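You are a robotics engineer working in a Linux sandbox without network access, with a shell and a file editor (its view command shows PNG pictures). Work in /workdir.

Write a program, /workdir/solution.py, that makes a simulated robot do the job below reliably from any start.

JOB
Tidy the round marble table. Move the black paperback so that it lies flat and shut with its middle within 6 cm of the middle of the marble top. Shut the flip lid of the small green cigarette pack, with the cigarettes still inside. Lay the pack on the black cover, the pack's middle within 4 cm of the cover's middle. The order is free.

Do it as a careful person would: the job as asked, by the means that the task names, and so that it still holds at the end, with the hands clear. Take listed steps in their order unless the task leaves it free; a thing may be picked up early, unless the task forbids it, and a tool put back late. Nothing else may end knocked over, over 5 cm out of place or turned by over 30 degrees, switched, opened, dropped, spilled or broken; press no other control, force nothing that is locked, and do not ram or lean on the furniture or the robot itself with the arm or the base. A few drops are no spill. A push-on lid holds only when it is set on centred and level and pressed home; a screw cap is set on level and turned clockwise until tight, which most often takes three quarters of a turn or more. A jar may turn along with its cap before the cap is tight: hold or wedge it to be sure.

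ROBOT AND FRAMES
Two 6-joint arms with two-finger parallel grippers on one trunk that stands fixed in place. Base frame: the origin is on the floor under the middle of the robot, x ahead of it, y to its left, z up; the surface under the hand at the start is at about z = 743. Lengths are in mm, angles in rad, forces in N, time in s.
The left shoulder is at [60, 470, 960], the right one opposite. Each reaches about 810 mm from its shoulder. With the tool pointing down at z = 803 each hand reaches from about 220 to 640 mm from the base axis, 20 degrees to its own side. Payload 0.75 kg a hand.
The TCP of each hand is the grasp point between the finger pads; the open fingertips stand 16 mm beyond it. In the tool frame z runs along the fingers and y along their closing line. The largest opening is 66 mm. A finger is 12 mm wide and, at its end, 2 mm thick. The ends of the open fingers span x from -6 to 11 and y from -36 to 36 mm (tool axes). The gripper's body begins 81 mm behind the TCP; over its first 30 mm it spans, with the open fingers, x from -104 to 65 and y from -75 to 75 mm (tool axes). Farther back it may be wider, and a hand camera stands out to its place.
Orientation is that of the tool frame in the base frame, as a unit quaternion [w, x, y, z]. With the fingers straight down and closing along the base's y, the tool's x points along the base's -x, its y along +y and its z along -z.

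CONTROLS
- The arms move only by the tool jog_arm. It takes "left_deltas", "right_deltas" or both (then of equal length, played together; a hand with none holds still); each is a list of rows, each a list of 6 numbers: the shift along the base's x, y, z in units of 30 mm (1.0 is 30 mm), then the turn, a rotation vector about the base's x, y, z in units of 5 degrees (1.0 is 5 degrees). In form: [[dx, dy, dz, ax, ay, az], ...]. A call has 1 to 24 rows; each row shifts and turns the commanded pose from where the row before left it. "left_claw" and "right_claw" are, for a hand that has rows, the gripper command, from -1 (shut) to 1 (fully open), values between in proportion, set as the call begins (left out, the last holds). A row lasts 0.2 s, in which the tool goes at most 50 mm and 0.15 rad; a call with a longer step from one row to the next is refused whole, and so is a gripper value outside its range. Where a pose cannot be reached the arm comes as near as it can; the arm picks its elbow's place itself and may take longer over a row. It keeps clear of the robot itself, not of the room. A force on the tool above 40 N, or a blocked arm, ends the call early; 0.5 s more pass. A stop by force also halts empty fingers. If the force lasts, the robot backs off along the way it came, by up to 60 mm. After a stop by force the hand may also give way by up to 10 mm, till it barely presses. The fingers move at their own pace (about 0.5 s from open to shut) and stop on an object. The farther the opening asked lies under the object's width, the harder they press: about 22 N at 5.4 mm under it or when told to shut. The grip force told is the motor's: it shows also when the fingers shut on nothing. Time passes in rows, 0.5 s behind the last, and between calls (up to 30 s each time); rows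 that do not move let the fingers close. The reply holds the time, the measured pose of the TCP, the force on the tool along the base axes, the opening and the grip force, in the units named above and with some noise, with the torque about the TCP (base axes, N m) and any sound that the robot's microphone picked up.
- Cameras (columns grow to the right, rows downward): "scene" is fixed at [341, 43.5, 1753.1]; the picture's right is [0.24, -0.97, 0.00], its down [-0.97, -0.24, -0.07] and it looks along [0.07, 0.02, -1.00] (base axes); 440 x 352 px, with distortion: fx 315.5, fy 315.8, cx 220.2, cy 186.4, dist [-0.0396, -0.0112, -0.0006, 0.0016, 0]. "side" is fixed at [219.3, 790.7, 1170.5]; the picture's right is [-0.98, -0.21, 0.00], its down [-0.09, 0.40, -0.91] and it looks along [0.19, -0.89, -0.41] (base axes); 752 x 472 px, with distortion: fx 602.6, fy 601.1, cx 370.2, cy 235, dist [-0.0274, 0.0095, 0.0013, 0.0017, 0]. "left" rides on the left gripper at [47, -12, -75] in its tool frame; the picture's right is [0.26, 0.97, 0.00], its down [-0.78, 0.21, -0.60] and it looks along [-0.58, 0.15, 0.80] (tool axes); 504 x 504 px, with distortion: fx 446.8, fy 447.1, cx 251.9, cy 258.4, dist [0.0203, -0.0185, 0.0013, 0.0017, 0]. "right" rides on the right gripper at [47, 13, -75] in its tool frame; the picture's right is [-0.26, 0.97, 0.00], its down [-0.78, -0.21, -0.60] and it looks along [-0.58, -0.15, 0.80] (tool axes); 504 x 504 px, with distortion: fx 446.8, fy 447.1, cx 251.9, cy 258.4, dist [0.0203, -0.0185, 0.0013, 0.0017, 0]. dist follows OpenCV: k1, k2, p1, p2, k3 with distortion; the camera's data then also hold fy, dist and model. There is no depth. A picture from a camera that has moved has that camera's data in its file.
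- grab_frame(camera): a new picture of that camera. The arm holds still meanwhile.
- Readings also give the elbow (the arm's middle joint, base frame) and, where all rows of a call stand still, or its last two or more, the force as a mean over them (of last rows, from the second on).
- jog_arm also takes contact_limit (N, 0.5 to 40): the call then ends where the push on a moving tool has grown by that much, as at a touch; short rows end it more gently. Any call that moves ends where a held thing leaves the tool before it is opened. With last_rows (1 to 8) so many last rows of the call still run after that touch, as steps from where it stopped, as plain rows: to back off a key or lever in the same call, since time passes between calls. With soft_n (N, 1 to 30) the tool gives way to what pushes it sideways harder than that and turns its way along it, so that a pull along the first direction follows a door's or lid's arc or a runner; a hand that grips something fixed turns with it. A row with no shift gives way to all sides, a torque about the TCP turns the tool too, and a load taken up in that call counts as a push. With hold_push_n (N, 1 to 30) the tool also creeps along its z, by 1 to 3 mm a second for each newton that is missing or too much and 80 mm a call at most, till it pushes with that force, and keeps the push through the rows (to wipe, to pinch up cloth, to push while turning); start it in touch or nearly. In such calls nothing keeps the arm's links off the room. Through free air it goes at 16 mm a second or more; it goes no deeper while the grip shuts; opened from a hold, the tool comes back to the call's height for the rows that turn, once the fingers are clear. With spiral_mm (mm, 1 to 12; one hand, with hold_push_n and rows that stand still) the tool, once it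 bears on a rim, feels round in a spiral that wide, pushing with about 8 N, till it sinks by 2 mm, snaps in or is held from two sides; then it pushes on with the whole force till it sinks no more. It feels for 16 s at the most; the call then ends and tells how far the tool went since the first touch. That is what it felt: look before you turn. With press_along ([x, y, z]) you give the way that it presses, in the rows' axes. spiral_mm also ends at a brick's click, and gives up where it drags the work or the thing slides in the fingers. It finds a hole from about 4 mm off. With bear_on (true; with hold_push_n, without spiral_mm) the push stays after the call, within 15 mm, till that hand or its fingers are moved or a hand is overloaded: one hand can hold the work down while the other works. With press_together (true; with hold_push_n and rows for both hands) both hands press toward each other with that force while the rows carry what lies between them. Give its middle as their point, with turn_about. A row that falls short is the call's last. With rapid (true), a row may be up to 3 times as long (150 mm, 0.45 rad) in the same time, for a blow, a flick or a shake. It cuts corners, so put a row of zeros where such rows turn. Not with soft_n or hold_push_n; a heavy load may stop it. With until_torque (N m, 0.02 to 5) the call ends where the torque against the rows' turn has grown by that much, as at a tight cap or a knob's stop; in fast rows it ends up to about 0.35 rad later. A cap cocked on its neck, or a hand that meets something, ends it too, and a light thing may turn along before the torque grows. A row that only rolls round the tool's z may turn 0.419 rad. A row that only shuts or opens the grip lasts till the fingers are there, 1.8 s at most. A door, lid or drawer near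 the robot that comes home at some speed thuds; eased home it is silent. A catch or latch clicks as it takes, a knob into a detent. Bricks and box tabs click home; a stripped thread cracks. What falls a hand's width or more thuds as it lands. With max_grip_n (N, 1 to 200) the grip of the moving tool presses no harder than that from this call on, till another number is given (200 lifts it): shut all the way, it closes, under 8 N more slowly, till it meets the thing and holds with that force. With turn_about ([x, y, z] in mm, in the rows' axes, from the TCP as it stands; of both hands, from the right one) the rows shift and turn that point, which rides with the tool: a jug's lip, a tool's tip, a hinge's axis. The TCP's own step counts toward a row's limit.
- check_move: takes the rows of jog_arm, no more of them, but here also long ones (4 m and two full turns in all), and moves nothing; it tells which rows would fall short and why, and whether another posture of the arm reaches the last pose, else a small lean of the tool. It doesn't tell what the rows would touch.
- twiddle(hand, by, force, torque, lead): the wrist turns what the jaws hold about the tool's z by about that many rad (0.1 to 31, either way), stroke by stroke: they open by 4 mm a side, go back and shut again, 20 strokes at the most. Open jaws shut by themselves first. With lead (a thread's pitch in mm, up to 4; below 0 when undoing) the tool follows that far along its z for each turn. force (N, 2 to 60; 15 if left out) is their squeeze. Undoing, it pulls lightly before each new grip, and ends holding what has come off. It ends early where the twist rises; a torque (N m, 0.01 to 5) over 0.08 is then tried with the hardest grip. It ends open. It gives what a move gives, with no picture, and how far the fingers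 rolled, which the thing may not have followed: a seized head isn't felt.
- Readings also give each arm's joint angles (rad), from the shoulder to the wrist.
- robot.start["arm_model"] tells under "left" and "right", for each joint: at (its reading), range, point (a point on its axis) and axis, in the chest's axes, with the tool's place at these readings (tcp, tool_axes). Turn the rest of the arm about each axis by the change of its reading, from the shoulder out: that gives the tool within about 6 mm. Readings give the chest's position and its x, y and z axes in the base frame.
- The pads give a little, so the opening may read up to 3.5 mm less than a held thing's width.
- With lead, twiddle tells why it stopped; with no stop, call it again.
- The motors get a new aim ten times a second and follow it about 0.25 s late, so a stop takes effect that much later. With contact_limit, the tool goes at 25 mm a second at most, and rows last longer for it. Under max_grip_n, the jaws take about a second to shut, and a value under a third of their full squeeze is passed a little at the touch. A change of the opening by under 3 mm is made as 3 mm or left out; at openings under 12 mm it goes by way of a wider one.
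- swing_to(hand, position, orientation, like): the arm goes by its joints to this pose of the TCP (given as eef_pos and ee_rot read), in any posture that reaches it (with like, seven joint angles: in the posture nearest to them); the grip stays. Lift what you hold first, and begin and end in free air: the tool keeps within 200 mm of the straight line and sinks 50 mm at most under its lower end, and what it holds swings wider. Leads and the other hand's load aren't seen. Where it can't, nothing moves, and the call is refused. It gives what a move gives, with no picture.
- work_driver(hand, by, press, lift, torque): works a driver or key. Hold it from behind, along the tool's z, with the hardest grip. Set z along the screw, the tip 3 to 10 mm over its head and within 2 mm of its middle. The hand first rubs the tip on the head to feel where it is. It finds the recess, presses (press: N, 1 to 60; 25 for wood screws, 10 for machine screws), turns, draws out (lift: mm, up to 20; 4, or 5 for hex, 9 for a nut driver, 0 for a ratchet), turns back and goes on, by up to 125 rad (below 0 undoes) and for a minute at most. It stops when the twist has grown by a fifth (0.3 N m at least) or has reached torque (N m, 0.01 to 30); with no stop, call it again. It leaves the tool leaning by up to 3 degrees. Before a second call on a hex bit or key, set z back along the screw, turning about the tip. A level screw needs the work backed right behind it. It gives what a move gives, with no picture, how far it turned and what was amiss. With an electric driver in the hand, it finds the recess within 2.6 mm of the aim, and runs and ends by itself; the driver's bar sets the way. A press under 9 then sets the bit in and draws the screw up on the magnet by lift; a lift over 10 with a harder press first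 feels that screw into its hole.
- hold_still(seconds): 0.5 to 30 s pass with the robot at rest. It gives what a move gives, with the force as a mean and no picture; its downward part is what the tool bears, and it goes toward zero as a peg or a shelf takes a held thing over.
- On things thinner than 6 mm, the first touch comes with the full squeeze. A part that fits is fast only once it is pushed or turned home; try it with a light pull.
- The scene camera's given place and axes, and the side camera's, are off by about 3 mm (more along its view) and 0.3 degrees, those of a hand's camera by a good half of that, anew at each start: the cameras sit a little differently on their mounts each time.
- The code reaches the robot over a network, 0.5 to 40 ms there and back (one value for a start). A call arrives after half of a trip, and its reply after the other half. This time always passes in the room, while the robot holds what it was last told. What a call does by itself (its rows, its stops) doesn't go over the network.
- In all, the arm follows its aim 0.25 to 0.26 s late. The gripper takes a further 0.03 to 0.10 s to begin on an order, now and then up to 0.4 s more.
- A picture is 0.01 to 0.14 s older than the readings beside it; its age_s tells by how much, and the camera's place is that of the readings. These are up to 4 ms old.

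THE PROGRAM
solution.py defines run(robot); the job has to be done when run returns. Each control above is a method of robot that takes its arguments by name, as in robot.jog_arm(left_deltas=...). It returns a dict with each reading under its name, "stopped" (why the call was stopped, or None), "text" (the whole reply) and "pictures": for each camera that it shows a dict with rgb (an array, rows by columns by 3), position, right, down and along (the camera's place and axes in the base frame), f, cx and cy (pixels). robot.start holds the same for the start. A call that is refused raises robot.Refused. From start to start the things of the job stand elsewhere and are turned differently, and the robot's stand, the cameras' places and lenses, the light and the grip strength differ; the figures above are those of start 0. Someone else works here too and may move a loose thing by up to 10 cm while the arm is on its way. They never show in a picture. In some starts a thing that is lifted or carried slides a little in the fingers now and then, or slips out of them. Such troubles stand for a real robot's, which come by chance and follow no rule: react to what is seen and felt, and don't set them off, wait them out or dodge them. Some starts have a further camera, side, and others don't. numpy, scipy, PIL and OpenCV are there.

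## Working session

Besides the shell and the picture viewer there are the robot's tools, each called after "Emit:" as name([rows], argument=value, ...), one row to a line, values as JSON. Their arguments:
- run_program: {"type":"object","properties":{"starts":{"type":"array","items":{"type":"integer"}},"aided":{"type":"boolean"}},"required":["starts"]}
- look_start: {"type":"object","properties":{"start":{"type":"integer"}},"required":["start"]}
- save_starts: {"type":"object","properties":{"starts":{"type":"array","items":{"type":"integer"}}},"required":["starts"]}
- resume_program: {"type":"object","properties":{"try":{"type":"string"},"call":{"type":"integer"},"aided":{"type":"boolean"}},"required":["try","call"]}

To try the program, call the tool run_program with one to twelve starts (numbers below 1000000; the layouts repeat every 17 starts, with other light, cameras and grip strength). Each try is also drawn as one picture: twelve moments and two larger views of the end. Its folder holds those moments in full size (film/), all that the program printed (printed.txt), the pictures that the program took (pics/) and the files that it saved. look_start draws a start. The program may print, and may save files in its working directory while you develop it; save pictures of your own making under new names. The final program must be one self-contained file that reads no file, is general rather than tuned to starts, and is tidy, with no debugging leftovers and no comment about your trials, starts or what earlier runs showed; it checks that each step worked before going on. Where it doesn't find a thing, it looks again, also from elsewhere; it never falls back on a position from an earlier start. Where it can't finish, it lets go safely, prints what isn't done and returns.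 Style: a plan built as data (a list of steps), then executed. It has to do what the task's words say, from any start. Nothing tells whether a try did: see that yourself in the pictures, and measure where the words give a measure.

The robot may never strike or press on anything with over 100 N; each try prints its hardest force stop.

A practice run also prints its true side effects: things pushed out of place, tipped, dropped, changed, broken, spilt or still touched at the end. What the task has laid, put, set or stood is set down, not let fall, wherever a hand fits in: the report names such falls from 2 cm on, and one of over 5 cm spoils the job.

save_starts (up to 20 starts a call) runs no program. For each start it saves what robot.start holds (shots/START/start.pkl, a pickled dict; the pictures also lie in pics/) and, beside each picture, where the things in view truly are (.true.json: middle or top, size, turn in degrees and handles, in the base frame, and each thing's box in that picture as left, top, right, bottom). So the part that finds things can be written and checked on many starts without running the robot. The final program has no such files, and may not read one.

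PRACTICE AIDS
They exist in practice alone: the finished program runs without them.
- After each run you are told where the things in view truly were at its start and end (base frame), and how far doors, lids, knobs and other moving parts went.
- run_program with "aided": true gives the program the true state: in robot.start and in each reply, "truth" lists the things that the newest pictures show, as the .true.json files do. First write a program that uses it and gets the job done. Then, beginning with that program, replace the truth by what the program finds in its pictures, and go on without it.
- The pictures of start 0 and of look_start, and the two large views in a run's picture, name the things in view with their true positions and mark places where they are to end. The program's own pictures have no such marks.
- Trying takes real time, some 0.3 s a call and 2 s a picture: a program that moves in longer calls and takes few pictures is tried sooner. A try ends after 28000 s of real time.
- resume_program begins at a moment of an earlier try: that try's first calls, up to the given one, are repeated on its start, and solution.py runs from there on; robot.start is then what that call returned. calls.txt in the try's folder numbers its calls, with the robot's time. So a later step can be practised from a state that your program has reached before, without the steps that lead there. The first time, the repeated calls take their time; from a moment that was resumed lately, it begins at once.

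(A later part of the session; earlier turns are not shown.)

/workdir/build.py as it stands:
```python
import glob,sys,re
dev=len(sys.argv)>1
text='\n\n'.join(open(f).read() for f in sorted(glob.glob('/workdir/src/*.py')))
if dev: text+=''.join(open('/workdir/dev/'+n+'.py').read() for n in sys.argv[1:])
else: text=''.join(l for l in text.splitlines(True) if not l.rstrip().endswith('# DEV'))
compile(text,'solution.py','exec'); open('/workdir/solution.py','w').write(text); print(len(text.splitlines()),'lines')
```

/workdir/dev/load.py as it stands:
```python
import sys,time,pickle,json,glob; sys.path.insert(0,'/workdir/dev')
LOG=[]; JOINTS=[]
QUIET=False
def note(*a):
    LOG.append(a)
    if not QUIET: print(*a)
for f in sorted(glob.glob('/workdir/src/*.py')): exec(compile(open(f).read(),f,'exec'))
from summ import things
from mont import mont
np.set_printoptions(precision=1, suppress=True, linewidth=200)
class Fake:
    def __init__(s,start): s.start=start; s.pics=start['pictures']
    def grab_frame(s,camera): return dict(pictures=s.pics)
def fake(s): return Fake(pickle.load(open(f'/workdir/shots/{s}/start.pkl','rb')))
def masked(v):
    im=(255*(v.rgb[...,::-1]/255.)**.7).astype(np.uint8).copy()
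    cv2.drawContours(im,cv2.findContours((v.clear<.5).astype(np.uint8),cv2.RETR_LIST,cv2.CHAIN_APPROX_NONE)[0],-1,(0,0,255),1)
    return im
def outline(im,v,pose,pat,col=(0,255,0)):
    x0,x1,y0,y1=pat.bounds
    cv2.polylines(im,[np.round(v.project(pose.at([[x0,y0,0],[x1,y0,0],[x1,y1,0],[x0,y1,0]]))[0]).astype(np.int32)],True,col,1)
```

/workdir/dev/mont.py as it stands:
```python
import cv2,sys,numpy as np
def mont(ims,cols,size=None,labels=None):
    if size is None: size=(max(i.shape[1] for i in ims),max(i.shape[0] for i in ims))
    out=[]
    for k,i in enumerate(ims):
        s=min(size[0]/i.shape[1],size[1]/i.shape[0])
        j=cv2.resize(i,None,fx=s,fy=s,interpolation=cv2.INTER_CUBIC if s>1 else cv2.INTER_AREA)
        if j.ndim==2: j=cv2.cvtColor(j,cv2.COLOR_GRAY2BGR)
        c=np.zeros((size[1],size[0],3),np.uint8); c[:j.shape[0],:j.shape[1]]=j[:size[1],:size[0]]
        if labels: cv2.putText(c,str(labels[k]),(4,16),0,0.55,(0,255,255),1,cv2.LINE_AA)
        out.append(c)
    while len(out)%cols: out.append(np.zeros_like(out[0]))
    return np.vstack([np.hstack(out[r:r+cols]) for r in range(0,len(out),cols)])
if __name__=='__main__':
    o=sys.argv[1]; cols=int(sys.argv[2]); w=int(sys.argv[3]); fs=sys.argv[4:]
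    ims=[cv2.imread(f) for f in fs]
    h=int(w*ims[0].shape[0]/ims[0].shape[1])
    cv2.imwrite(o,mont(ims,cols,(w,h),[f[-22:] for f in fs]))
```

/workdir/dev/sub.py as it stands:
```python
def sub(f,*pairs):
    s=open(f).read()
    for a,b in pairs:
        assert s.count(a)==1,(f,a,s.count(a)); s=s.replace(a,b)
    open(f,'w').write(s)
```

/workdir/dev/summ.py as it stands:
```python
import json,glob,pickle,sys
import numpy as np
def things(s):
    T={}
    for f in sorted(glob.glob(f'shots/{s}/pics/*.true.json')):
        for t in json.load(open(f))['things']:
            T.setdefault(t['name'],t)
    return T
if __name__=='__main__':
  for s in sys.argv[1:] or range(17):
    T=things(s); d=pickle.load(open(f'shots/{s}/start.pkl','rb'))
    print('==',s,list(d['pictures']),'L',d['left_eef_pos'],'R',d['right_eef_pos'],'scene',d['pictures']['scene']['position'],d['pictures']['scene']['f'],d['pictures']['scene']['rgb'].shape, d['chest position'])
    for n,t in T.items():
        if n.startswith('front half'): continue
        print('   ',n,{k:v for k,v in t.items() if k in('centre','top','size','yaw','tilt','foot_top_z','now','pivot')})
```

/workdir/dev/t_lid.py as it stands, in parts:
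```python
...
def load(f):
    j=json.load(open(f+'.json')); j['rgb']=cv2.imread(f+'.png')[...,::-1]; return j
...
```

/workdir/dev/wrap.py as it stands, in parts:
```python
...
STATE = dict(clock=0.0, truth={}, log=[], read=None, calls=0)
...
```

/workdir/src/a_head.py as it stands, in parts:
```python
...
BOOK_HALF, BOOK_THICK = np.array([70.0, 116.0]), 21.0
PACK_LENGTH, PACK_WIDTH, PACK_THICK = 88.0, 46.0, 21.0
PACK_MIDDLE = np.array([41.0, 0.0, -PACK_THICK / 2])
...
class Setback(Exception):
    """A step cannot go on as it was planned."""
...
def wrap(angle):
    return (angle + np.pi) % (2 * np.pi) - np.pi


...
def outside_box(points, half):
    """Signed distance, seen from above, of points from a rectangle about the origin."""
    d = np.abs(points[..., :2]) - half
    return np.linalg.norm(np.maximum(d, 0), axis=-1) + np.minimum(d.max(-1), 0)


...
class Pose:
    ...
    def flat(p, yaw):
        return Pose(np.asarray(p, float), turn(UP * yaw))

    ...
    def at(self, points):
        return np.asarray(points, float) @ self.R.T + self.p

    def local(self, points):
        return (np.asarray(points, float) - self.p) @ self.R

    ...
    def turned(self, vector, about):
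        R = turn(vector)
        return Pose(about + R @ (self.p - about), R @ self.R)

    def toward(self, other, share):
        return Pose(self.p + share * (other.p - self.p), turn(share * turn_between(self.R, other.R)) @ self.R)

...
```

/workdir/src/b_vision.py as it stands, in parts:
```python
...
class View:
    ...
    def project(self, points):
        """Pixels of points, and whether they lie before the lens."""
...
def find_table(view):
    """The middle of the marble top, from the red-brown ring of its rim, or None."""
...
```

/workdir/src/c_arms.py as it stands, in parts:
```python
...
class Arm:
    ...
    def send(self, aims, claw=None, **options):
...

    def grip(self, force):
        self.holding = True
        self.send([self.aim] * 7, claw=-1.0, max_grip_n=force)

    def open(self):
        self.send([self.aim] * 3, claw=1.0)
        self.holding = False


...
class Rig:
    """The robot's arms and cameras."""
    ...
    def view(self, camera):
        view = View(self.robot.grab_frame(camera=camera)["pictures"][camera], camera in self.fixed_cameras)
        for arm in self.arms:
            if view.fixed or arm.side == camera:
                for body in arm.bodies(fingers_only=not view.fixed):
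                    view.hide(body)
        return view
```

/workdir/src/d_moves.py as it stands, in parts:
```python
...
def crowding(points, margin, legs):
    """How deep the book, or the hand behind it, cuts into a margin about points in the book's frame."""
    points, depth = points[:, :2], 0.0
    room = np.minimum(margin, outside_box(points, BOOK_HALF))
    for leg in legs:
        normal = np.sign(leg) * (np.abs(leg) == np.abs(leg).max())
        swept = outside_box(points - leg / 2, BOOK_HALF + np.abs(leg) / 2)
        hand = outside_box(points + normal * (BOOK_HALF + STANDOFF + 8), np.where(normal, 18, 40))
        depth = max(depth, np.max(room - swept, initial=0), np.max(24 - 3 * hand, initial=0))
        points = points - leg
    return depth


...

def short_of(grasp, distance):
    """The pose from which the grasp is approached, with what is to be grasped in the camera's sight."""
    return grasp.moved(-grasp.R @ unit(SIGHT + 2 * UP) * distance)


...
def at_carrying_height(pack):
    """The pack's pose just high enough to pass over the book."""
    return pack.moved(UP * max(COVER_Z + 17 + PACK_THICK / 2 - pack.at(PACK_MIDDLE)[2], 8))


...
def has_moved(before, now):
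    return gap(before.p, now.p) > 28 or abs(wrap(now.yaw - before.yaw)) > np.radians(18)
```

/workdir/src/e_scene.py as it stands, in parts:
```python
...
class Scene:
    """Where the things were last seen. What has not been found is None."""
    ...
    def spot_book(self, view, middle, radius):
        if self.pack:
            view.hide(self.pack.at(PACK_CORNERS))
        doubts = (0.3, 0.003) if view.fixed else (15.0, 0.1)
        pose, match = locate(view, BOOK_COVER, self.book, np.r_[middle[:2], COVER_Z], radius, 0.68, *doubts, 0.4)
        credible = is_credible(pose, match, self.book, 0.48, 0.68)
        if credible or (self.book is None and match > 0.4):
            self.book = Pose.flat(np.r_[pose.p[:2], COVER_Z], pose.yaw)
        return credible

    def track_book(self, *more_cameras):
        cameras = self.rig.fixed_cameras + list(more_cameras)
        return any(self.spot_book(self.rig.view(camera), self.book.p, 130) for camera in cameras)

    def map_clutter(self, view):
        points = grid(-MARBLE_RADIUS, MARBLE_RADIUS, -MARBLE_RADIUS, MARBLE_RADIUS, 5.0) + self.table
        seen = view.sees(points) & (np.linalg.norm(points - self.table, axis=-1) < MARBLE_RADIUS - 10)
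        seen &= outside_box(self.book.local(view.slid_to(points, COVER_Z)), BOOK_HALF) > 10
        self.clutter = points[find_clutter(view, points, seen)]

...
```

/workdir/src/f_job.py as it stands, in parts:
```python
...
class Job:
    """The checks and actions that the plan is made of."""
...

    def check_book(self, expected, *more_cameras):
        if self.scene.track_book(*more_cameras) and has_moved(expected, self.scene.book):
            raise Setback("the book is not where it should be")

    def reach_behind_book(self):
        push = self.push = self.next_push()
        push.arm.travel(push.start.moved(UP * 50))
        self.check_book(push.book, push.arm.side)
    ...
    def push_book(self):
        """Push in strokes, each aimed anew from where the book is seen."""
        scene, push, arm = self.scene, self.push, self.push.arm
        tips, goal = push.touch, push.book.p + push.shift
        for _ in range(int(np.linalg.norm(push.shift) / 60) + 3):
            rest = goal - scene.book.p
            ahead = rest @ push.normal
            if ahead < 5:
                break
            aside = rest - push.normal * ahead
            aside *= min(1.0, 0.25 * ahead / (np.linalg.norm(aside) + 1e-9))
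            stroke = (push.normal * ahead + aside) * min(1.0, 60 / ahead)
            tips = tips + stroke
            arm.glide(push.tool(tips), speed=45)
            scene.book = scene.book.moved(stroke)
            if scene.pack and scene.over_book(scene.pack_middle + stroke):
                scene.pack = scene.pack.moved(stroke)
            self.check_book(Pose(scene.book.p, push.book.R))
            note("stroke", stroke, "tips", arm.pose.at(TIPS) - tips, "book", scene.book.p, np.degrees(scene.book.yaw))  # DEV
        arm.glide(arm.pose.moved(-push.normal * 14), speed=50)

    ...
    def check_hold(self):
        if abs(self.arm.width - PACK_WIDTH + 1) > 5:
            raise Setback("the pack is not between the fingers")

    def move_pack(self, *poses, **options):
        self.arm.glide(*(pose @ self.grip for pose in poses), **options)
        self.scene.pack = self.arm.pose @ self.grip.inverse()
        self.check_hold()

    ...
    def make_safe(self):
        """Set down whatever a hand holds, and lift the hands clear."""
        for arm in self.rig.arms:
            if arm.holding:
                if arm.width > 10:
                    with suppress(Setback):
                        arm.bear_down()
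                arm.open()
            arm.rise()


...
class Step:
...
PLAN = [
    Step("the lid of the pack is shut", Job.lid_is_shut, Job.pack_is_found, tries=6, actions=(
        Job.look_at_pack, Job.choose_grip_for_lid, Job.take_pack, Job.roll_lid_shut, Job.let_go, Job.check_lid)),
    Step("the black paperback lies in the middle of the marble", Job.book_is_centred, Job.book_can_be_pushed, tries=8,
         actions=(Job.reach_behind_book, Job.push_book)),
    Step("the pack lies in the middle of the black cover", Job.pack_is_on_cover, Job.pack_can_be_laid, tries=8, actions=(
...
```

```bash
cd /workdir && grep -E 'view (left|right)|locate|survey|route|> |stroke' runs/012_start26/notes.txt | cut -c1-150 | head -100
```

```text
[   5 #3] locate pack 0.92 [381.2, -70. , 766.2], [135.6, -1.6, 0.5]
[   5 #3] locate book 0.4 [454. , 218.6, 764. ], [-47.9, 0.1, -0. ]
[  15 #6] view left
[  15 #6] locate book 0.27 [540. , 81.3, 749.7], [-140. , -4.9, 6.3]
[  21 #8] view left
[  21 #8] locate book 0.33 [387.2, 131. , 758.9], [134.3, -3.1, -3.5]
[  25 #10] view left
[  25 #10] locate book 0.89 [461.2, 219.6, 767. ], [-49.1, 0.7, 3.2]
[  28 #11] survey [561. 21. 743.] [461.2, 219.6, 764. ], -49.0 [354.2, -43. , 759.8], 136.0 clutter 1109
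[  28 #11] > look_at_pack
[  32 #14] view left
[  32 #14] locate pack 0.97 [382.9, -86.8, 766.4], [131.8, -7.2, -2.5]
[  32 #14] > choose_grip_for_lid
[  32 #14] > take_pack
[  38 #18] view left
[  38 #18] locate pack 0.95 [380.3, -89.5, 768.2], [131.4, -7.1, -2.6]
[  47 #24] > roll_lid_shut
[  50 #25] > let_go
[  53 #27] > check_lid
[  57 #30] view left
[  57 #30] locate pack 0.97 [ 397.4, -101.8, 767.2], [131.4, 1.8, -2.7]
[  62 #33] locate pack 0.93 [395.9, -85.1, 767. ], [134.4, 0.1, -0.5]
[  62 #33] locate book 0.4 [454. , 218.5, 764. ], [-47.8, 0.1, -0. ]
[  69 #35] view left
[  69 #35] locate book 0.89 [458.6, 218.5, 764.7], [-49.6, 0.1, 3.2]
[  71 #36] survey [561. 21. 743.] [458.6, 218.5, 764. ], -50.0 [366.5, -55.6, 753.5], 134.0 clutter 1114
[  71 #36] route 19 [[ 0., -56.], [208., -0.]] ['left', 0.34, 0.3, 'left', 0.39, 0.3]
[  71 #36] > reach_behind_book
[  71 #36] route 19 [[ 0., -56.], [208., -0.]] ['left', 0.34, 0.3, 'left', 0.39, 0.3]
[  80 #40] locate book 0.48 [453.1, 219.5, 764. ], [-46.3, 0. , -0. ]
[  86 #44] locate book 0.53 [452. , 220.5, 764. ], [-46., 0., -0.]
[  86 #44] > push_book
[  90 #46] locate book 0.6 [421.7, 194.1, 764. ], [-45. , 0.1, 0. ]
[  90 #46] stroke [-36.1 -38.3 0. ] tips [ 2.4 4.6 -1.1] book [421.7 194.1 764. ] -45.01
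[  93 #48] locate book 0.57 [409.8, 181.3, 764. ], [-44.8, 0.1, 0. ]
[  93 #48] stroke [ -7.2 -10.1 0. ] tips [-2.2 0.8 -6.2] book [409.8 181.3 764. ] -44.82
[ 107 #55] locate pack 0.93 [395.1, -85. , 764. ], [134.3, -0.1, -0.4]
[ 107 #55] locate book 0.52 [407.7, 181.3, 764. ], [-44.1, 0.1, -0. ]
[ 107 #55] survey [561. 21. 743.] [407.7, 181.3, 764. ], -44.0 [366.5, -55.7, 753.5], 134.0 clutter 1115
[ 107 #55] route 19 [[ 0., -16.], [216., -0.]] ['left', 0.39, 0.3, 'left', 0.38, 0.3]
[ 107 #55] > reach_behind_book
[ 107 #55] route 19 [[ 0., -16.], [216., -0.]] ['left', 0.39, 0.3, 'left', 0.38, 0.3]
[ 117 #59] locate book 0.6 [407.4, 181.9, 764. ], [-44.3, 0.1, -0. ]
[ 123 #63] locate book 0.63 [406.7, 183.3, 764. ], [-43.7, 0.1, 0. ]
[ 123 #63] > push_book
[ 127 #65] locate book 0.63 [398.2, 174. , 764. ], [-41.2, 0.1, 0. ]
[ 127 #65] stroke [-10.1 -13.5 0. ] tips [-1.7 5.3 -7.3] book [398.2 174. 764. ] -41.15
[ 140 #72] locate pack 0.93 [395.2, -85. , 764. ], [134.3, -0.1, -0.3]
[ 140 #72] locate book 0.58 [398.5, 173.2, 764. ], [-41.4, 0.1, 0. ]
[ 140 #72] survey [561. 21. 743.] [398.5, 173.2, 764. ], -41.0 [366.5, -55.7, 753.5], 134.0 clutter 1117
[ 140 #72] route 23 [[ 0., -16.], [216., -0.]] ['left', 0.43, 0.3, 'left', 0.38, 0.3]
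[ 140 #72] > reach_behind_book
[ 140 #72] route 23 [[ 0., -16.], [216., -0.]] ['left', 0.43, 0.3, 'left', 0.38, 0.3]
[ 150 #76] locate book 0.63 [398.2, 173.6, 764. ], [-41.6, 0.1, 0. ]
[ 155 #80] locate book 0.64 [397.8, 174.5, 764. ], [-41.3, 0.1, 0. ]
[ 155 #80] > push_book
[ 158 #82] locate book 0.63 [389.8, 166. , 764. ], [-38.8, 0. , 0. ]
[ 158 #82] stroke [ -9.9 -13.3 0. ] tips [-0.8 5.2 -7.8] book [389.8 166. 764. ] -38.77
[ 172 #89] locate pack 0.93 [395.1, -85. , 763.9], [134.3, -0.2, -0.4]
[ 172 #89] locate book 0.61 [390.8, 164.7, 764. ], [-39.5, 0.1, 0. ]
[ 172 #89] survey [561. 21. 743.] [390.8, 164.7, 764. ], -40.0 [366.5, -55.6, 753.5], 134.0 clutter 1119
[ 172 #89] route 24 [[200., 0.]] ['left', 0.39, 0.3]
[ 172 #89] > reach_behind_book
[ 172 #89] route 24 [[200., 0.]] ['left', 0.39, 0.3]
[ 177 #92] locate book 0.54 [390.6, 164.2, 764. ], [-39.5, 0.1, 0. ]
[ 182 #95] locate book 0.58 [390.6, 164.3, 764. ], [-39.5, 0.1, 0. ]
[ 182 #95] > push_book
[ 186 #97] locate book 0.67 [431.4, 141. , 764. ], [-35.5, 0. , -0. ]
[ 186 #97] stroke [ 46.3 -38.1 0. ] tips [-3.1 1.3 0.3] book [431.4 141. 764. ] -35.52
[ 190 #99] locate book 0.81 [478.7, 101.5, 764. ], [-35.5, 0. , -0. ]
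[ 190 #99] stroke [ 44.4 -40.5 0. ] tips [ 0.6 -1.6 0.4] book [478.7 101.5 764. ] -35.48
[ 193 #101] locate book 0.87 [523. , 63.8, 764. ], [-35., 0., -0.]
[ 193 #101] stroke [ 43.2 -41.9 0. ] tips [-2. -1.6 -2.3] book [523. 63.8 764. ] -34.95
[ 195 #103] locate book 0.86 [546.4, 41.2, 764. ], [-35., 0., -0.]
[ 195 #103] stroke [ 22. -26.5 0. ] tips [-0.4 2. -5.2] book [546.4 41.2 764. ] -35.02
[ 202 #108] locate pack 0.93 [395.1, -85. , 763.9], [134.3, -0.2, -0.4]
[ 202 #108] locate book 0.88 [546.5, 41.2, 764. ], [-35., 0., -0.]
[ 202 #108] survey [561. 21. 743.] [546.5, 41.2, 764. ], -35.0 [366.5, -55.7, 753.5], 134.0 clutter 1066
[ 202 #108] > check_lid
[ 206 #111] view left
[ 206 #111] locate pack 0.97 [ 396.8, -101.6, 766.5], [131.2, 1.8, -2.4]
[ 206 #111] > choose_grip_for_carrying
[ 206 #111] > take_pack
[ 212 #114] view left
[ 212 #114] locate pack 0.98 [ 387.9, -107.7, 769.1], [130. , 1.7, -2.5]
[ 221 #119] > carry_pack
[ 221 #120] locate book 0.88 [546.6, 41.1, 764. ], [-35., 0., -0.]
[ 227 #123] locate book 0.85 [547.4, 40.3, 764. ], [-35.5, 0. , -0. ]
[ 230 #126] > let_go
[ 233 #128] > check_lid
[ 237 #131] view left
[ 237 #131] locate pack 0.95 [581.8, 10.3, 788.3], [138.1, 1.3, -3.3]
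[ 241 #134] locate pack 0.93 [577.8, 26.2, 788.1], [141.6, 0.3, -0.2]
[ 241 #134] locate book 0.87 [546.8, 41.1, 764. ], [-35., 0., -0.]
[ 241 #134] survey [561. 21. 743.] [546.8, 41.1, 764. ], -35.0 [545.4, 52.2, 774.5], 142.0 clutter 1068
```

View /workdir/runs/012_start26/film.png

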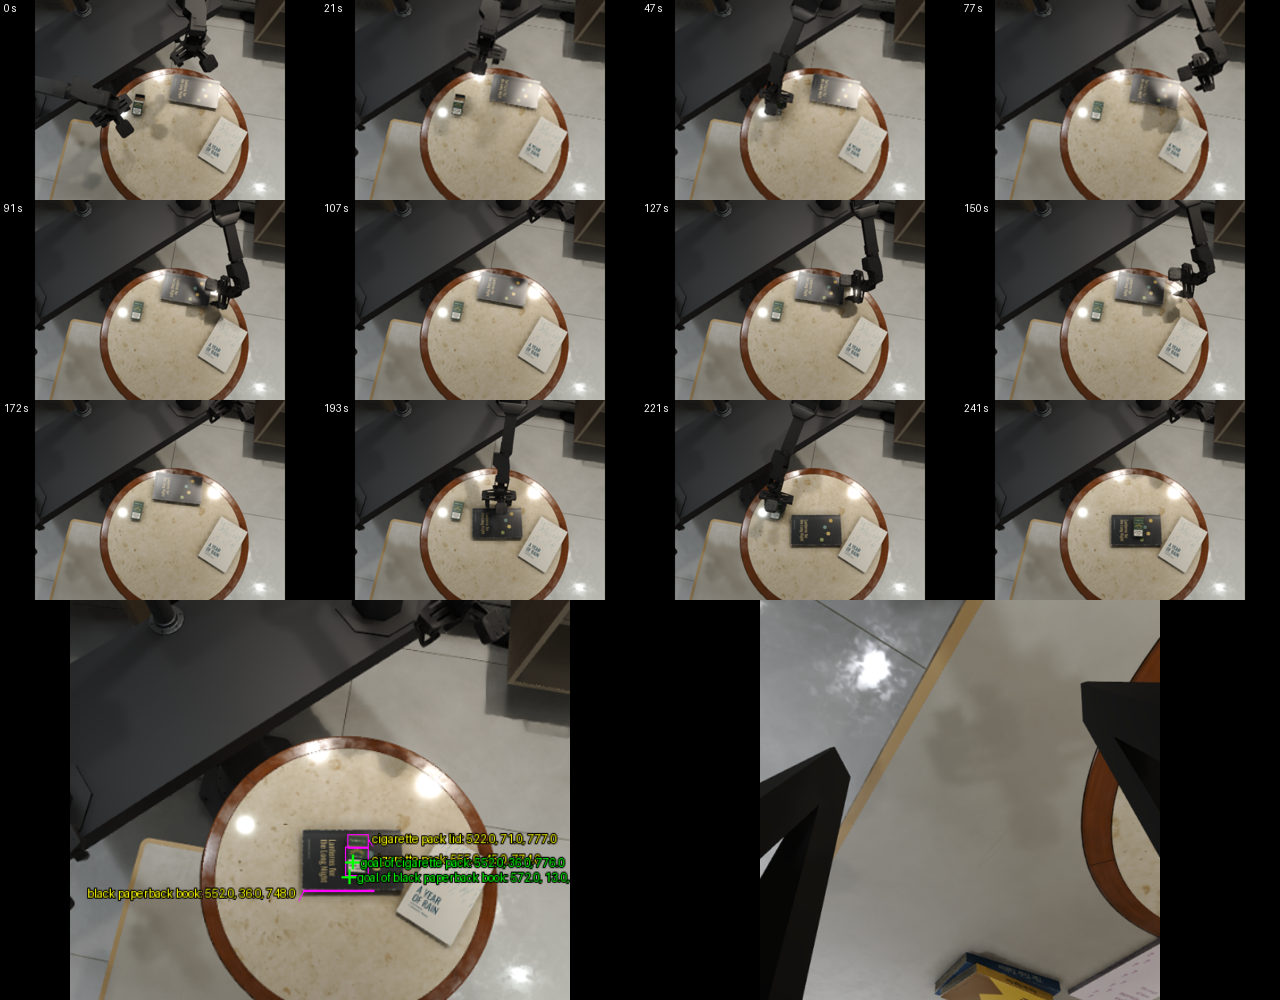

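```bash
cd /workdir && cat > /tmp/ed.py <<'EOF'
exec(open('dev/sub.py').read())
sub('src/d_moves.py',
('''        swept = outside_box(points - leg / 2, BOOK_HALF + np.abs(leg) / 2)
''','''        swept = outside_box(points - np.linspace(leg / 4, leg, 4)[:, None], BOOK_HALF).min(0)
'''))
sub('src/e_scene.py',("self.book is None and match > 0.4","self.book is None and match > 0.3"))
sub('src/f_job.py',
('''    def check_book(self, expected, *more_cameras):
        if self.scene.track_book(*more_cameras) and has_moved(expected, self.scene.book):
            raise Setback("the book is not where it should be")
''','''    def check_book(self, expected, *more_cameras):
        """Tell whether the book is in sight; it must then be about where it is expected."""
        seen = self.scene.track_book(*more_cameras)
        if seen and has_moved(expected, self.scene.book):
            raise Setback("the book is not where it should be")
        return seen
'''),
('''        """Push in strokes, each aimed anew from where the book is seen."""''',
 '''        """Push in strokes, each aimed anew from where the book is seen and how it has turned."""'''),
("stroke = (push.normal * ahead + aside) * min(1.0, 60 / ahead)","stroke = (push.normal * ahead + aside) / np.ceil(ahead / 60)"),
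('''            self.check_book(Pose(scene.book.p, push.book.R))
''','''            if self.check_book(Pose(scene.book.p, push.book.R)):
                push.yaw -= 0.7 * np.clip(wrap(scene.book.yaw - push.book.yaw), -0.1, 0.1)
'''),
('''        if abs(self.arm.width - PACK_WIDTH + 1) > 5:
''','''        if not has_pack(self.arm):
'''),
('''                if arm.width > 10:
''','''                arm.wait()
                if has_pack(arm):
'''))
sub('src/c_arms.py',('''    def grip(self, force):''','''    def wait(self):
        self.send([self.aim] * 4)

    def grip(self, force):'''))
sub('src/d_moves.py',('''def short_of(grasp''','''def has_pack(arm):
    return -6 < arm.width - PACK_WIDTH < 4


def short_of(grasp'''))
EOF
python3 /tmp/ed.py
cat > dev/slip.py <<'EOF'


import random
real_carry = Job.carry_pack
def slipping(self):
    if STATE.get('slipped'): return real_carry(self)
    STATE['slipped'] = True
    a, b = at_carrying_height(self.scene.pack), at_carrying_height(self.target)
    d = random.SystemRandom().uniform(-12, 34)
    share = min(np.linspace(0, 1, 200), key=lambda s: abs(outside_box(self.scene.book.local(a.toward(b, s).at(PACK_MIDDLE)), BOOK_HALF) - d))
    self.move_pack(a, speed=45); self.move_pack(a.toward(b, share), speed=70)
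    note('SLIP at', d)
    self.arm.send([self.arm.aim] * 4, claw=1.0)
    self.rig.view('scene')
    self.arm.holding = False
    raise Setback('emulated slip')
PLAN[2] = Step(PLAN[2].goal, PLAN[2].is_done, PLAN[2].is_ready, 3, tuple(slipping if a is real_carry else a for a in PLAN[2].actions))
EOF
python3 build.py wrap slip
```

```text
1132 lines
```

Emit:
run_program(starts=[26,27,2,3,5,24], aided=true)

```text
start 26: the program ran to its end; ended at 243 s after 127 calls; force stops 0; side effects: none; picture: runs/013_start26/film.png
truly, at the start (base frame, mm): black paperback book middle [451.0, 223.0, 748.0], turned -46.0 degrees; round marble top top [572.0, 13.0, 743.0], turned 45.0 degrees; cigarette pack lid middle [322.0, -11.0, 752.0], turned to 98.9 degrees (shut 0.0, open 150.0); cigarette pack middle [359.0, -48.0, 759.0], turned 45.0 degrees; cigarette middle [344.0, -57.0, 755.0], turned 45.0 degrees; cigarette middle [350.0, -51.0, 755.0], turned 45.0 degrees; cigarette middle [368.0, -33.0, 755.0], turned 45.0 degrees; cover of the black paperback book middle [451.0, 223.0, 763.0], turned to -0.0 degrees (shut 0.0, open 180.0); front half of the black paperback book middle [451.0, 223.0, 758.0], turned to -0.0 degrees (shut 0.0, open 180.0); cover of the white paperback book middle [729.0, 175.0, 754.0], turned to -0.0 degrees (shut 0.0, open 180.0); front half of the white paperback book middle [729.0, 175.0, 751.0], turned to -0.0 degrees (shut 0.0, open 180.0); white paperback book middle [729.0, 175.0, 746.0], turned 22.0 degrees
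truly, at the end (base frame, mm): black paperback book middle [550.0, 17.0, 748.0], turned -44.0 degrees; round marble top top [572.0, 13.0, 743.0], turned 45.0 degrees; cigarette pack lid middle [392.0, -19.0, 766.0], turned to 0.0 degrees (shut 0.0, open 150.0); cigarette pack middle [423.0, -47.0, 764.0], turned 46.0 degrees
truly, parts that move: cigarette pack lid turns from 0 (shut) to 150 (open) degrees: 98.9 at the start, -0 to 98.9 on the way, 0 at the end; cover of the black paperback book turns from 0 (shut) to 180 (open) degrees: -0 at the start, -0 to -0 on the way, -0 at the end; front half of the black paperback book turns from 0 (shut) to 180 (open) degrees: -0 at the start, -0 to -0 on the way, -0 at the end; cover of the white paperback book turns from 0 (shut) to 180 (open) degrees: -0 at the start, -0 to -0 on the way, -0 at the end; front half of the white paperback book turns from 0 (shut) to 180 (open) degrees: -0 at the start, -0 to -0 on the way, -0 at the end
Setback: emulated slip
Setback: the hand's camera does not show the pack where it lay
Setback: the hand's camera does not show the pack where it lay
Done: the lid of the pack is shut
Done: the black paperback lies in the middle of the marble
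NOT done: the pack lies in the middle of the black cover

start 27: the program ran to its end; ended at 199 s after 119 calls; force stops 0; side effects: none; picture: runs/013_start27/film.png
truly, at the start (base frame, mm): black paperback book middle [451.0, 223.0, 748.0], turned -46.0 degrees; round marble top top [572.0, 13.0, 743.0], turned 45.0 degrees; cigarette pack lid middle [322.0, -11.0, 752.0], turned to 98.9 degrees (shut 0.0, open 150.0); cigarette pack middle [359.0, -48.0, 759.0], turned 45.0 degrees; cigarette middle [344.0, -57.0, 755.0], turned 45.0 degrees; cigarette middle [350.0, -51.0, 755.0], turned 45.0 degrees; cigarette middle [356.0, -45.0, 755.0], turned 45.0 degrees; cigarette middle [362.0, -39.0, 755.0], turned 45.0 degrees; cigarette middle [368.0, -33.0, 755.0], turned 45.0 degrees; cover of the black paperback book middle [451.0, 223.0, 763.0], turned to -0.0 degrees (shut 0.0, open 180.0); front half of the black paperback book middle [451.0, 223.0, 758.0], turned to -0.0 degrees (shut 0.0, open 180.0); cover of the white paperback book middle [729.0, 175.0, 754.0], turned to -0.0 degrees (shut 0.0, open 180.0); front half of the white paperback book middle [729.0, 175.0, 751.0], turned to -0.0 degrees (shut 0.0, open 180.0)
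truly, at the end (base frame, mm): black paperback book middle [570.0, 18.0, 748.0], turned -46.0 degrees; round marble top top [572.0, 13.0, 743.0], turned 45.0 degrees; cigarette pack lid middle [535.0, 42.0, 777.0], turned to -0.0 degrees (shut 0.0, open 150.0); cigarette pack middle [568.0, 16.0, 774.0], turned 51.0 degrees
truly, parts that move: cigarette pack lid turns from 0 (shut) to 150 (open) degrees: 98.9 at the start, -0 to 98.9 on the way, -0 at the end; cover of the black paperback book turns from 0 (shut) to 180 (open) degrees: -0 at the start, -0 to -0 on the way, -0 at the end; front half of the black paperback book turns from 0 (shut) to 180 (open) degrees: -0 at the start, -0 to -0 on the way, -0 at the end; cover of the white paperback book turns from 0 (shut) to 180 (open) degrees: -0 at the start, -0 to -0 on the way, -0 at the end; front half of the white paperback book turns from 0 (shut) to 180 (open) degrees: -0 at the start, -0 to -0 on the way, -0 at the end
Setback: emulated slip
Done: the lid of the pack is shut
Done: the black paperback lies in the middle of the marble
Done: the pack lies in the middle of the black cover

start 2: the program ran to its end; ended at 166 s after 110 calls; force stops 0; side effects: none; picture: runs/013_start2/film.png
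truly, at the start (base frame, mm): black paperback book middle [451.0, 294.0, 748.0], turned -46.0 degrees; round marble top top [572.0, 84.0, 743.0], turned 45.0 degrees; cigarette pack lid middle [323.0, 59.0, 752.0], turned to 98.9 degrees (shut 0.0, open 150.0); cigarette pack middle [359.0, 22.0, 759.0], turned 45.0 degrees; cover of the black paperback book middle [451.0, 294.0, 763.0], turned to -0.0 degrees (shut 0.0, open 180.0); front half of the black paperback book middle [451.0, 294.0, 758.0], turned to -0.0 degrees (shut 0.0, open 180.0); cigarette middle [368.0, 38.0, 755.0], turned 45.0 degrees; cover of the white paperback book middle [729.0, 246.0, 754.0], turned to -0.0 degrees (shut 0.0, open 180.0); front half of the white paperback book middle [729.0, 246.0, 751.0], turned to -0.0 degrees (shut 0.0, open 180.0); white paperback book middle [729.0, 246.0, 746.0], turned 22.0 degrees
truly, at the end (base frame, mm): black paperback book middle [559.0, 85.0, 748.0], turned -44.0 degrees; round marble top top [572.0, 84.0, 743.0], turned 45.0 degrees; cigarette pack lid middle [527.0, 112.0, 777.0], turned to -0.0 degrees (shut 0.0, open 150.0); cigarette pack middle [561.0, 87.0, 774.0], turned 54.0 degrees
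truly, parts that move: cigarette pack lid turns from 0 (shut) to 150 (open) degrees: 98.9 at the start, -0 to 98.9 on the way, -0 at the end; cover of the black paperback book turns from 0 (shut) to 180 (open) degrees: -0 at the start, -0 to -0 on the way, -0 at the end; front half of the black paperback book turns from 0 (shut) to 180 (open) degrees: -0 at the start, -0 to -0 on the way, -0 at the end; cover of the white paperback book turns from 0 (shut) to 180 (open) degrees: -0 at the start, -0 to -0 on the way, -0 at the end; front half of the white paperback book turns from 0 (shut) to 180 (open) degrees: -0 at the start, -0 to -0 on the way, -0 at the end
Setback: emulated slip
Done: the lid of the pack is shut
Done: the black paperback lies in the middle of the marble
Done: the pack lies in the middle of the black cover

start 3: the program ran to its end; ended at 228 s after 134 calls; force stops 0; side effects: book white was pushed out of place; cigarette pack was let fall 2 cm into its place; picture: runs/013_start3/film.png
truly, at the start (base frame, mm): black paperback book middle [451.0, 223.0, 748.0], turned -46.0 degrees; round marble top top [572.0, 13.0, 743.0], turned 45.0 degrees; cigarette pack lid middle [322.0, -11.0, 752.0], turned to 98.9 degrees (shut 0.0, open 150.0); cigarette pack middle [359.0, -48.0, 759.0], turned 45.0 degrees; cigarette middle [344.0, -57.0, 755.0], turned 45.0 degrees; cover of the black paperback book middle [451.0, 223.0, 763.0], turned to -0.0 degrees (shut 0.0, open 180.0); cigarette middle [368.0, -33.0, 755.0], turned 45.0 degrees; front half of the black paperback book middle [451.0, 223.0, 758.0], turned to -0.0 degrees (shut 0.0, open 180.0); cover of the white paperback book middle [729.0, 175.0,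 754.0], turned to -0.0 degrees (shut 0.0, open 180.0); front half of the white paperback book middle [729.0, 175.0, 751.0], turned to -0.0 degrees (shut 0.0, open 180.0); white paperback book middle [729.0, 175.0, 746.0], turned 22.0 degrees
truly, at the end (base frame, mm): black paperback book middle [696.0, 79.0, 748.0], turned -43.0 degrees; round marble top top [572.0, 13.0, 743.0], turned 45.0 degrees; cigarette pack lid middle [537.0, 35.0, 756.0], turned to -0.0 degrees (shut 0.0, open 150.0); cigarette pack middle [567.0, 7.0, 753.0], turned 47.0 degrees
truly, parts that move: cigarette pack lid turns from 0 (shut) to 150 (open) degrees: 98.9 at the start, -0 to 98.9 on the way, -0 at the end; cover of the black paperback book turns from 0 (shut) to 180 (open) degrees: -0 at the start, -0 to 20.6 on the way, -0 at the end; front half of the black paperback book turns from 0 (shut) to 180 (open) degrees: -0 at the start, -0 to -0 on the way, -0 at the end; cover of the white paperback book turns from 0 (shut) to 180 (open) degrees: -0 at the start, -0 to -0 on the way, -0 at the end; front half of the white paperback book turns from 0 (shut) to 180 (open) degrees: -0 at the start, -0 to -0 on the way, -0 at the end
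Setback: emulated slip
Setback: the left hand has met something on its way down
Done: the lid of the pack is shut
NOT done: the black paperback lies in the middle of the marble
NOT done: the pack lies in the middle of the black cover

start 5: the program ran to its end; ended at 241 s after 142 calls; force stops 0; side effects: none; picture: runs/013_start5/film.png
truly, at the start (base frame, mm): black paperback book middle [451.0, 223.0, 748.0], turned -46.0 degrees; round marble top top [572.0, 13.0, 743.0], turned 45.0 degrees; cigarette pack lid middle [322.0, -11.0, 752.0], turned to 98.9 degrees (shut 0.0, open 150.0); cigarette pack middle [359.0, -48.0, 759.0], turned 45.0 degrees; cigarette middle [344.0, -57.0, 755.0], turned 45.0 degrees; cigarette middle [350.0, -51.0, 755.0], turned 45.0 degrees; cigarette middle [356.0, -45.0, 755.0], turned 45.0 degrees; cigarette middle [362.0, -39.0, 755.0], turned 45.0 degrees; cigarette middle [368.0, -33.0, 755.0], turned 45.0 degrees; cover of the black paperback book middle [451.0, 223.0, 763.0], turned to -0.0 degrees (shut 0.0, open 180.0); front half of the black paperback book middle [451.0, 223.0, 758.0], turned to -0.0 degrees (shut 0.0, open 180.0)
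truly, at the end (base frame, mm): black paperback book middle [556.0, 14.0, 748.0], turned -46.0 degrees; round marble top top [572.0, 13.0, 743.0], turned 45.0 degrees; cigarette pack lid middle [535.0, 29.0, 777.0], turned to -0.0 degrees (shut 0.0, open 150.0); cigarette pack middle [566.0, 2.0, 774.0], turned 48.0 degrees
truly, parts that move: cigarette pack lid turns from 0 (shut) to 150 (open) degrees: 98.9 at the start, -0 to 98.9 on the way, -0 at the end; cover of the black paperback book turns from 0 (shut) to 180 (open) degrees: -0 at the start, -0 to 2 on the way, -0 at the end; front half of the black paperback book turns from 0 (shut) to 180 (open) degrees: -0 at the start, -0 to -0 on the way, -0 at the end; cover of the white paperback book turns from 0 (shut) to 180 (open) degrees: -0 at the start, -0 to -0 on the way, -0 at the end; front half of the white paperback book turns from 0 (shut) to 180 (open) degrees: -0 at the start, -0 to -0 on the way, -0 at the end
Setback: emulated slip
Setback: the hand's camera does not show the pack where it lay
Done: the lid of the pack is shut
Done: the black paperback lies in the middle of the marble
Done: the pack lies in the middle of the black cover

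start 24: the program ran to its end; ended at 230 s after 138 calls; force stops 0; side effects: none; picture: runs/013_start24/film.png
truly, at the start (base frame, mm): black paperback book middle [416.0, 258.0, 748.0], turned -46.0 degrees; round marble top top [537.0, 49.0, 743.0], turned 45.0 degrees; cigarette pack lid middle [287.0, 24.0, 752.0], turned to 98.9 degrees (shut 0.0, open 150.0); cigarette pack middle [324.0, -13.0, 759.0], turned 45.0 degrees; cigarette middle [308.0, -21.0, 755.0], turned 45.0 degrees; cigarette middle [314.0, -15.0, 755.0], turned 45.0 degrees; cigarette middle [320.0, -9.0, 755.0], turned 45.0 degrees; cigarette middle [326.0, -3.0, 755.0], turned 45.0 degrees; cigarette middle [332.0, 3.0, 755.0], turned 45.0 degrees; cover of the black paperback book middle [416.0, 258.0, 763.0], turned to -0.0 degrees (shut 0.0, open 180.0); front half of the black paperback book middle [416.0, 258.0, 758.0], turned to -0.0 degrees (shut 0.0, open 180.0); cover of the white paperback book middle [694.0, 211.0, 754.0], turned to -0.0 degrees (shut 0.0, open 180.0); front half of the white paperback book middle [694.0, 211.0, 751.0], turned to -0.0 degrees (shut 0.0, open 180.0); white paperback book middle [694.0, 211.0, 746.0], turned 22.0 degrees
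truly, at the end (base frame, mm): black paperback book middle [527.0, 41.0, 748.0], turned -42.0 degrees; round marble top top [537.0, 49.0, 743.0], turned 45.0 degrees; cigarette pack lid middle [497.0, 71.0, 777.0], turned to -0.0 degrees (shut 0.0, open 150.0); cigarette pack middle [528.0, 43.0, 774.0], turned 48.0 degrees
truly, parts that move: cigarette pack lid turns from 0 (shut) to 150 (open) degrees: 98.9 at the start, -0 to 98.9 on the way, -0 at the end; cover of the black paperback book turns from 0 (shut) to 180 (open) degrees: -0 at the start, -0 to -0 on the way, -0 at the end; front half of the black paperback book turns from 0 (shut) to 180 (open) degrees: -0 at the start, -0 to -0 on the way, -0 at the end; cover of the white paperback book turns from 0 (shut) to 180 (open) degrees: -0 at the start, -0 to -0 on the way, -0 at the end; front half of the white paperback book turns from 0 (shut) to 180 (open) degrees: -0 at the start, -0 to -0 on the way, -0 at the end
Setback: emulated slip
Setback: the left hand has met something on its way down
Done: the lid of the pack is shut
Done: the black paperback lies in the middle of the marble
Done: the pack lies in the middle of the black cover
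```

```bash
cd /workdir && for s in 26 3; do echo == $s; sed -n '/SLIP/,$p' runs/013_start$s/notes.txt | grep -v -e 'view scene' -e 'view side' | cut -c1-135 | head -62; done; for s in 27 2 5 24; do grep -A3 SLIP runs/013_start$s/notes.txt | grep -E 'SLIP|TRUTH' | cut -c1-120; done
```

```text
== 26
[ 145 #81] SLIP at 20.33
[ 146 #82] TRUTH pack [423.0, -47.0, 764.0] y46.0 t33 lid 0.0 book [550.0, 17.0, 748.0] y-44.0 white [729.0, 175.0, 746.0]
[ 146 #83] PRINT Setback: emulated slip
[ 153 #88] locate pack 0.65 [279.1, 89.9, 787.8], [163.7, -0.4, -0.5]
[ 153 #88] locate book 0.88 [544.6, 22.9, 764. ], [-43.4, 0. , -0. ]
[ 153 #89] locate pack 0.56 [660.2, 158.9, 790.1], [-139.6, 4.5, -1.9]
[ 162 #91] view right
[ 162 #91] locate pack 0.97 [439.7, -73.8, 783.3], [134. , -1.1, -27.2]
[ 166 #92] survey [561. 21. 743.] [544.6, 22.9, 764. ], -43.0 [411.2, -44.3, 753.5], 134.0 clutter 1067
[ 166 #92] > check_lid
[ 171 #95] view left
[ 171 #95] locate pack 0.53 [ 445.6, -139.5, 767.2], [129.5, -7.9, 1.2]
[ 176 #96] jog left 12 [347. -31.4 871.8] F 33 w 66.0
[ 177 #98] view left
[ 177 #98] locate pack 0.98 [446.3, -90.2, 777.9], [133.2, 2.1, -35.3]
[ 177 #98] lid 0.95 1.0
[ 177 #98] > choose_grip_for_carrying
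[ 177 #98] grip left 6 cost 17 target [544.6 22.9 774.5]
[ 177 #98] > take_pack
[ 185 #102] view left
[ 185 #102] locate pack 0.37 [ 429.9, -129.4, 760.6], [80.4, 0.5, -0.5]
[ 185 #102] PRINT Setback: the hand's camera does not show the pack where it lay
[ 193 #105] locate pack 0.65 [279. , 89.6, 787.7], [164. , -0.6, -0.2]
[ 193 #105] locate book 0.89 [544.5, 23. , 764. ], [-43.5, 0. , -0. ]
[ 193 #106] locate pack 0.59 [502.8, -51. , 789.9], [152.5, 4. , 1.3]
[ 202 #108] view right
[ 202 #108] locate pack 0.97 [439.7, -74.3, 783.2], [133.9, -1.2, -27.5]
[ 205 #109] survey [561. 21. 743.] [544.5, 23. , 764. ], -44.0 [411.2, -44.8, 753.5], 134.0 clutter 1075
[ 205 #109] > check_lid
[ 210 #112] view left
[ 210 #112] locate pack 0.52 [ 444.3, -139.6, 766.7], [128.5, -8.9, 1.3]
[ 217 #115] jog left 2 [345.7 -33. 859.3] F 33 w 66.0
[ 217 #116] view left
[ 217 #116] locate pack 0.97 [446. , -90.4, 777.7], [133.3, 2. , -35.3]
[ 217 #116] lid 0.96 1.0
[ 217 #116] > choose_grip_for_carrying
[ 217 #116] grip left 2 cost 22 target [544.5 23. 774.5]
[ 217 #116] > take_pack
[ 224 #120] view left
[ 224 #120] locate pack 0.54 [ 499.4, -135.3, 757.3], [85.8, 2.9, -4.3]
[ 224 #120] PRINT Setback: the hand's camera does not show the pack where it lay
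[ 231 #123] locate pack 0.65 [278.9, 89.3, 787.8], [163.8, -0.5, -0.1]
[ 231 #123] locate book 0.89 [544.5, 23. , 764. ], [-43.5, 0. , -0. ]
[ 231 #124] locate pack 0.6 [503. , -50.6, 790.3], [152.5, 4.5, 1.2]
[ 239 #126] view right
[ 239 #126] locate pack 0.97 [440. , -74.5, 783.5], [134. , -1.2, -27. ]
[ 243 #127] survey [561. 21. 743.] [544.5, 23. , 764. ], -44.0 [411.5, -45. , 753.5], 134.0 clutter 1069
[ 243 #127] PRINT Done: the lid of the pack is shut
[ 243 #127] PRINT Done: the black paperback lies in the middle of the marble
[ 243 #127] PRINT NOT done: the pack lies in the middle of the black cover
== 3
[ 140 #80] SLIP at 24.74
[ 142 #81] TRUTH pack [413.0, -52.0, 753.0] y45.0 t0 lid -0.0 book [555.0, 20.0, 748.0] y-46.0 white [729.0, 175.0, 746.0]
[ 142 #82] PRINT Setback: emulated slip
[ 148 #86] locate pack 0.91 [450.6, -78.6, 788.4], [135.2, 1.1, -1.4]
[ 148 #86] locate book 0.89 [558.4, 15.8, 764. ], [-45.6, 0. , 0. ]
[ 148 #86] survey [571. 11. 743.] [558.4, 15.8, 764. ], -46.0 [413.1, -53.5, 753.5], 135.0 clutter 0
[ 148 #86] > check_lid
[ 155 #89] view left
[ 155 #89] locate pack 0.95 [441.1, -69.4, 764.8], [135.4, -2. , -0.4]
[ 155 #89] lid 0.96 1.0
[ 155 #89] > choose_grip_for_carrying
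[ 155 #89] grip left 6 cost 14 target [558.4 15.8 774.5]
[ 155 #89] > take_pack
[ 162 #93] view left
[ 162 #93] locate pack 0.95 [444.6, -69.2, 760.4], [135.8, -1.4, -0.7]
[ 164 #94] TRUTH pack [413.0, -52.0, 753.0] y45.0 t0 lid -0.0 book [556.0, 20.0, 748.0] y-45.0 white [729.0, 175.0, 746.0]
[ 164 #94] descend [-2.1 -1.8 7.1]
[ 165 #95] TRUTH pack [413.0, -52.0, 753.0] y45.0 t0 lid -0.0 book [557.0, 20.0, 748.0] y-45.0 white [729.0, 175.0, 746.0]
[ 165 #95] descend [ 0.3 -4. 6. ]
[ 167 #97] TRUTH pack [413.0, -52.0, 753.0] y45.0 t0 lid -0.0 book [558.0, 21.0, 748.0] y-46.0 white [729.0, 175.0, 746.0]
[ 168 #98] TRUTH pack [413.0, -52.0, 753.0] y45.0 t0 lid -0.0 book [558.0, 22.0, 748.0] y-46.0 white [729.0, 175.0, 746.0]
[ 171 #99] TRUTH pack [418.0, -47.0, 754.0] y46.0 t0 lid 0.0 book [559.0, 22.0, 748.0] y-46.0 white [729.0, 175.0, 746.0]
[ 171 #99] gripped 44.9 off [4.7 7.4 2.1]
[ 171 #99] > slipping
[ 171 #100] locate book 0.89 [562.4, 18.3, 764. ], [-46., 0., 0.]
[ 173 #101] TRUTH pack [420.0, -31.0, 767.0] y49.0 t1 lid 0.0 book [561.0, 26.0, 748.0] y-48.0 white [729.0, 175.0, 746.0]
[ 176 #102] TRUTH pack [555.0, 8.0, 785.0] y48.0 t2 lid 0.0 book [688.0, 74.0, 748.0] y-44.0 white [796.0, 229.0, 746.0]
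[ 176 #103] locate book 0.4 [684.3, 49. , 764. ], [-33.1, 0. , -0. ]
[ 176 #104] TRUTH pack [555.0, 8.0, 785.0] y47.0 t2 lid 0.0 book [688.0, 74.0, 748.0] y-44.0 white [796.0, 229.0, 746.0]
[ 176 #104] locate book 0.45 [675.4, 53.2, 764. ], [-57.2, -0.2, 0.1]
[ 182 #105] TRUTH pack [565.0, 9.0, 788.0] y48.0 t4 lid 0.0 book [697.0, 78.0, 748.0] y-43.0 white [802.0, 235.0, 746.0]
[ 183 #106] TRUTH pack [565.0, 10.0, 784.0] y48.0 t4 lid 0.0 book [697.0, 78.0, 748.0] y-43.0 white [802.0, 236.0, 746.0]
[ 184 #107] TRUTH pack [565.0, 10.0, 779.0] y48.0 t4 lid 0.0 book [697.0, 78.0, 748.0] y-43.0 white [802.0, 236.0, 746.0]
[ 185 #108] TRUTH pack [565.0, 10.0, 777.0] y48.0 t4 lid 0.0 book [697.0, 78.0, 748.0] y-43.0 white [802.0, 236.0, 746.0]
[ 186 #109] TEXT ['heard: thud']
[ 186 #109] TRUTH pack [567.0, 10.0, 775.0] y49.0 t4 lid 0.0 book [697.0, 78.0, 748.0] y-43.0 white [802.0, 236.0, 746.0]
[ 188 #110] TRUTH pack [568.0, 9.0, 775.0] y48.0 t4 lid 0.0 book [697.0, 78.0, 748.0] y-43.0 white [802.0, 236.0, 746.0]
[ 188 #110] down [ 3.6 -2.3 -3.7]
[ 188 #110] > let_go
[ 190 #111] TRUTH pack [567.0, 7.0, 753.0] y47.0 t0 lid -0.0 book [697.0, 78.0, 748.0] y-43.0 white [802.0, 236.0, 746.0]
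[ 191 #112] > check_lid
[ 195 #115] view left
[ 195 #115] locate pack 0.93 [592.5, -10.7, 762.7], [137. , -1.9, 0.4]
[ 195 #115] lid 0.91 1.0
[ 201 #118] locate pack 0.92 [601.7, -20. , 788.4], [136.8, 1.6, -1.6]
[ 201 #118] locate book 0.9 [700.6, 75.7, 764. ], [-42., 0., -0.]
[ 201 #118] survey [571. 11. 743.] [700.6, 75.7, 764. ], -42.0 [567.3, 5.9, 753.5], 137.0 clutter 0
[ 201 #118] > check_lid
[ 209 #121] view left
[ 209 #121] locate pack 0.91 [594.5, -11.7, 761.8], [136.7, -1.6, -0. ]
[ 209 #121] lid 0.91 1.0
[ 209 #121] > choose_grip_for_carrying
[ 209 #121] grip left 2 cost 136 target [487. 39. 753.5]
[ 209 #121] > take_pack
[ 215 #125] view left
[ 215 #125] locate pack 0.93 [595.3, -12.8, 760.5], [136.8, -1.7, 0. ]
[ 218 #126] jog left 8 [568.7 12.6 779.9] F 31 w 65.9
[ 218 #126] TRUTH pack [567.0, 7.0, 753.0] y47.0 t0 lid -0.0 book [699.0, 77.0, 748.0] y-42.0 white [803.0, 236.0, 746.0]
[ 218 #126] descend [ 2.4 -1.9 14.8]
[ 219 #127] descend [ 3.9 -2.7 14.9]
[ 219 #127] PRINT Setback: the left hand has met something on its way down
[ 221 #128] TRUTH pack [567.0, 7.0, 753.0] y47.0 t0 lid -0.0 book [696.0, 79.0, 748.0] y-43.0 white [803.0, 236.0, 746.0]
[ 148 #83] SLIP at 30.49
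[ 149 #84] TRUTH pack [413.0, -49.0, 753.0] y45.0 t0 lid -0.0 book [565.0, 15.0, 748.0] y-45.0 white [729.0, 175.0, 746.
[ 123 #81] SLIP at -5.14
[ 125 #82] TRUTH pack [451.0, 40.0, 774.0] y48.0 t0 lid 0.0 book [559.0, 85.0, 748.0] y-44.0 white [729.0, 246.0, 746.0]
[ 127 #78] SLIP at 2.42
[ 129 #79] TRUTH pack [425.0, -46.0, 764.0] y44.0 t32 lid 0.0 book [556.0, 14.0, 748.0] y-46.0 white [729.0, 175.0, 746.
[ 160 #90] SLIP at 30.04
[ 162 #91] TRUTH pack [372.0, -10.0, 753.0] y46.0 t0 lid -0.0 book [519.0, 48.0, 748.0] y-46.0 white [694.0, 211.0, 746.
```

```bash
cd /workdir && cat > /tmp/v.py <<'EOF'
exec(open('dev/load.py').read()); QUIET=True
ims=[];lab=[]
for run in ['013_start3','013_start5','012_start13','013_start27']:
    L=pickle.load(open(f'runs/{run}/log.pkl','rb')); r=Rig(fake(0))
    l=[l for l in L if l['cam']=='scene'][0]
    r.reading=l['read']; r.robot.pics={'scene':l['pic']}
    v=r.view('scene'); sc=Scene(r); sc.table=find_table(v); sc.book=Pose.flat([451,223,764.],np.radians(-46)); sc.map_clutter(v)
    im=masked(v)
    for p in v.project(sc.clutter)[0][::3] if len(sc.clutter) else []: im[int(p[1]),int(p[0])]=(0,255,0)
    ims.append(im); lab.append(run+' '+str(len(sc.clutter)))
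cv2.imwrite('view/a.png',mont(ims,2,(440,352),lab))
EOF
python3 /tmp/v.py
```

```text
(no output)
```

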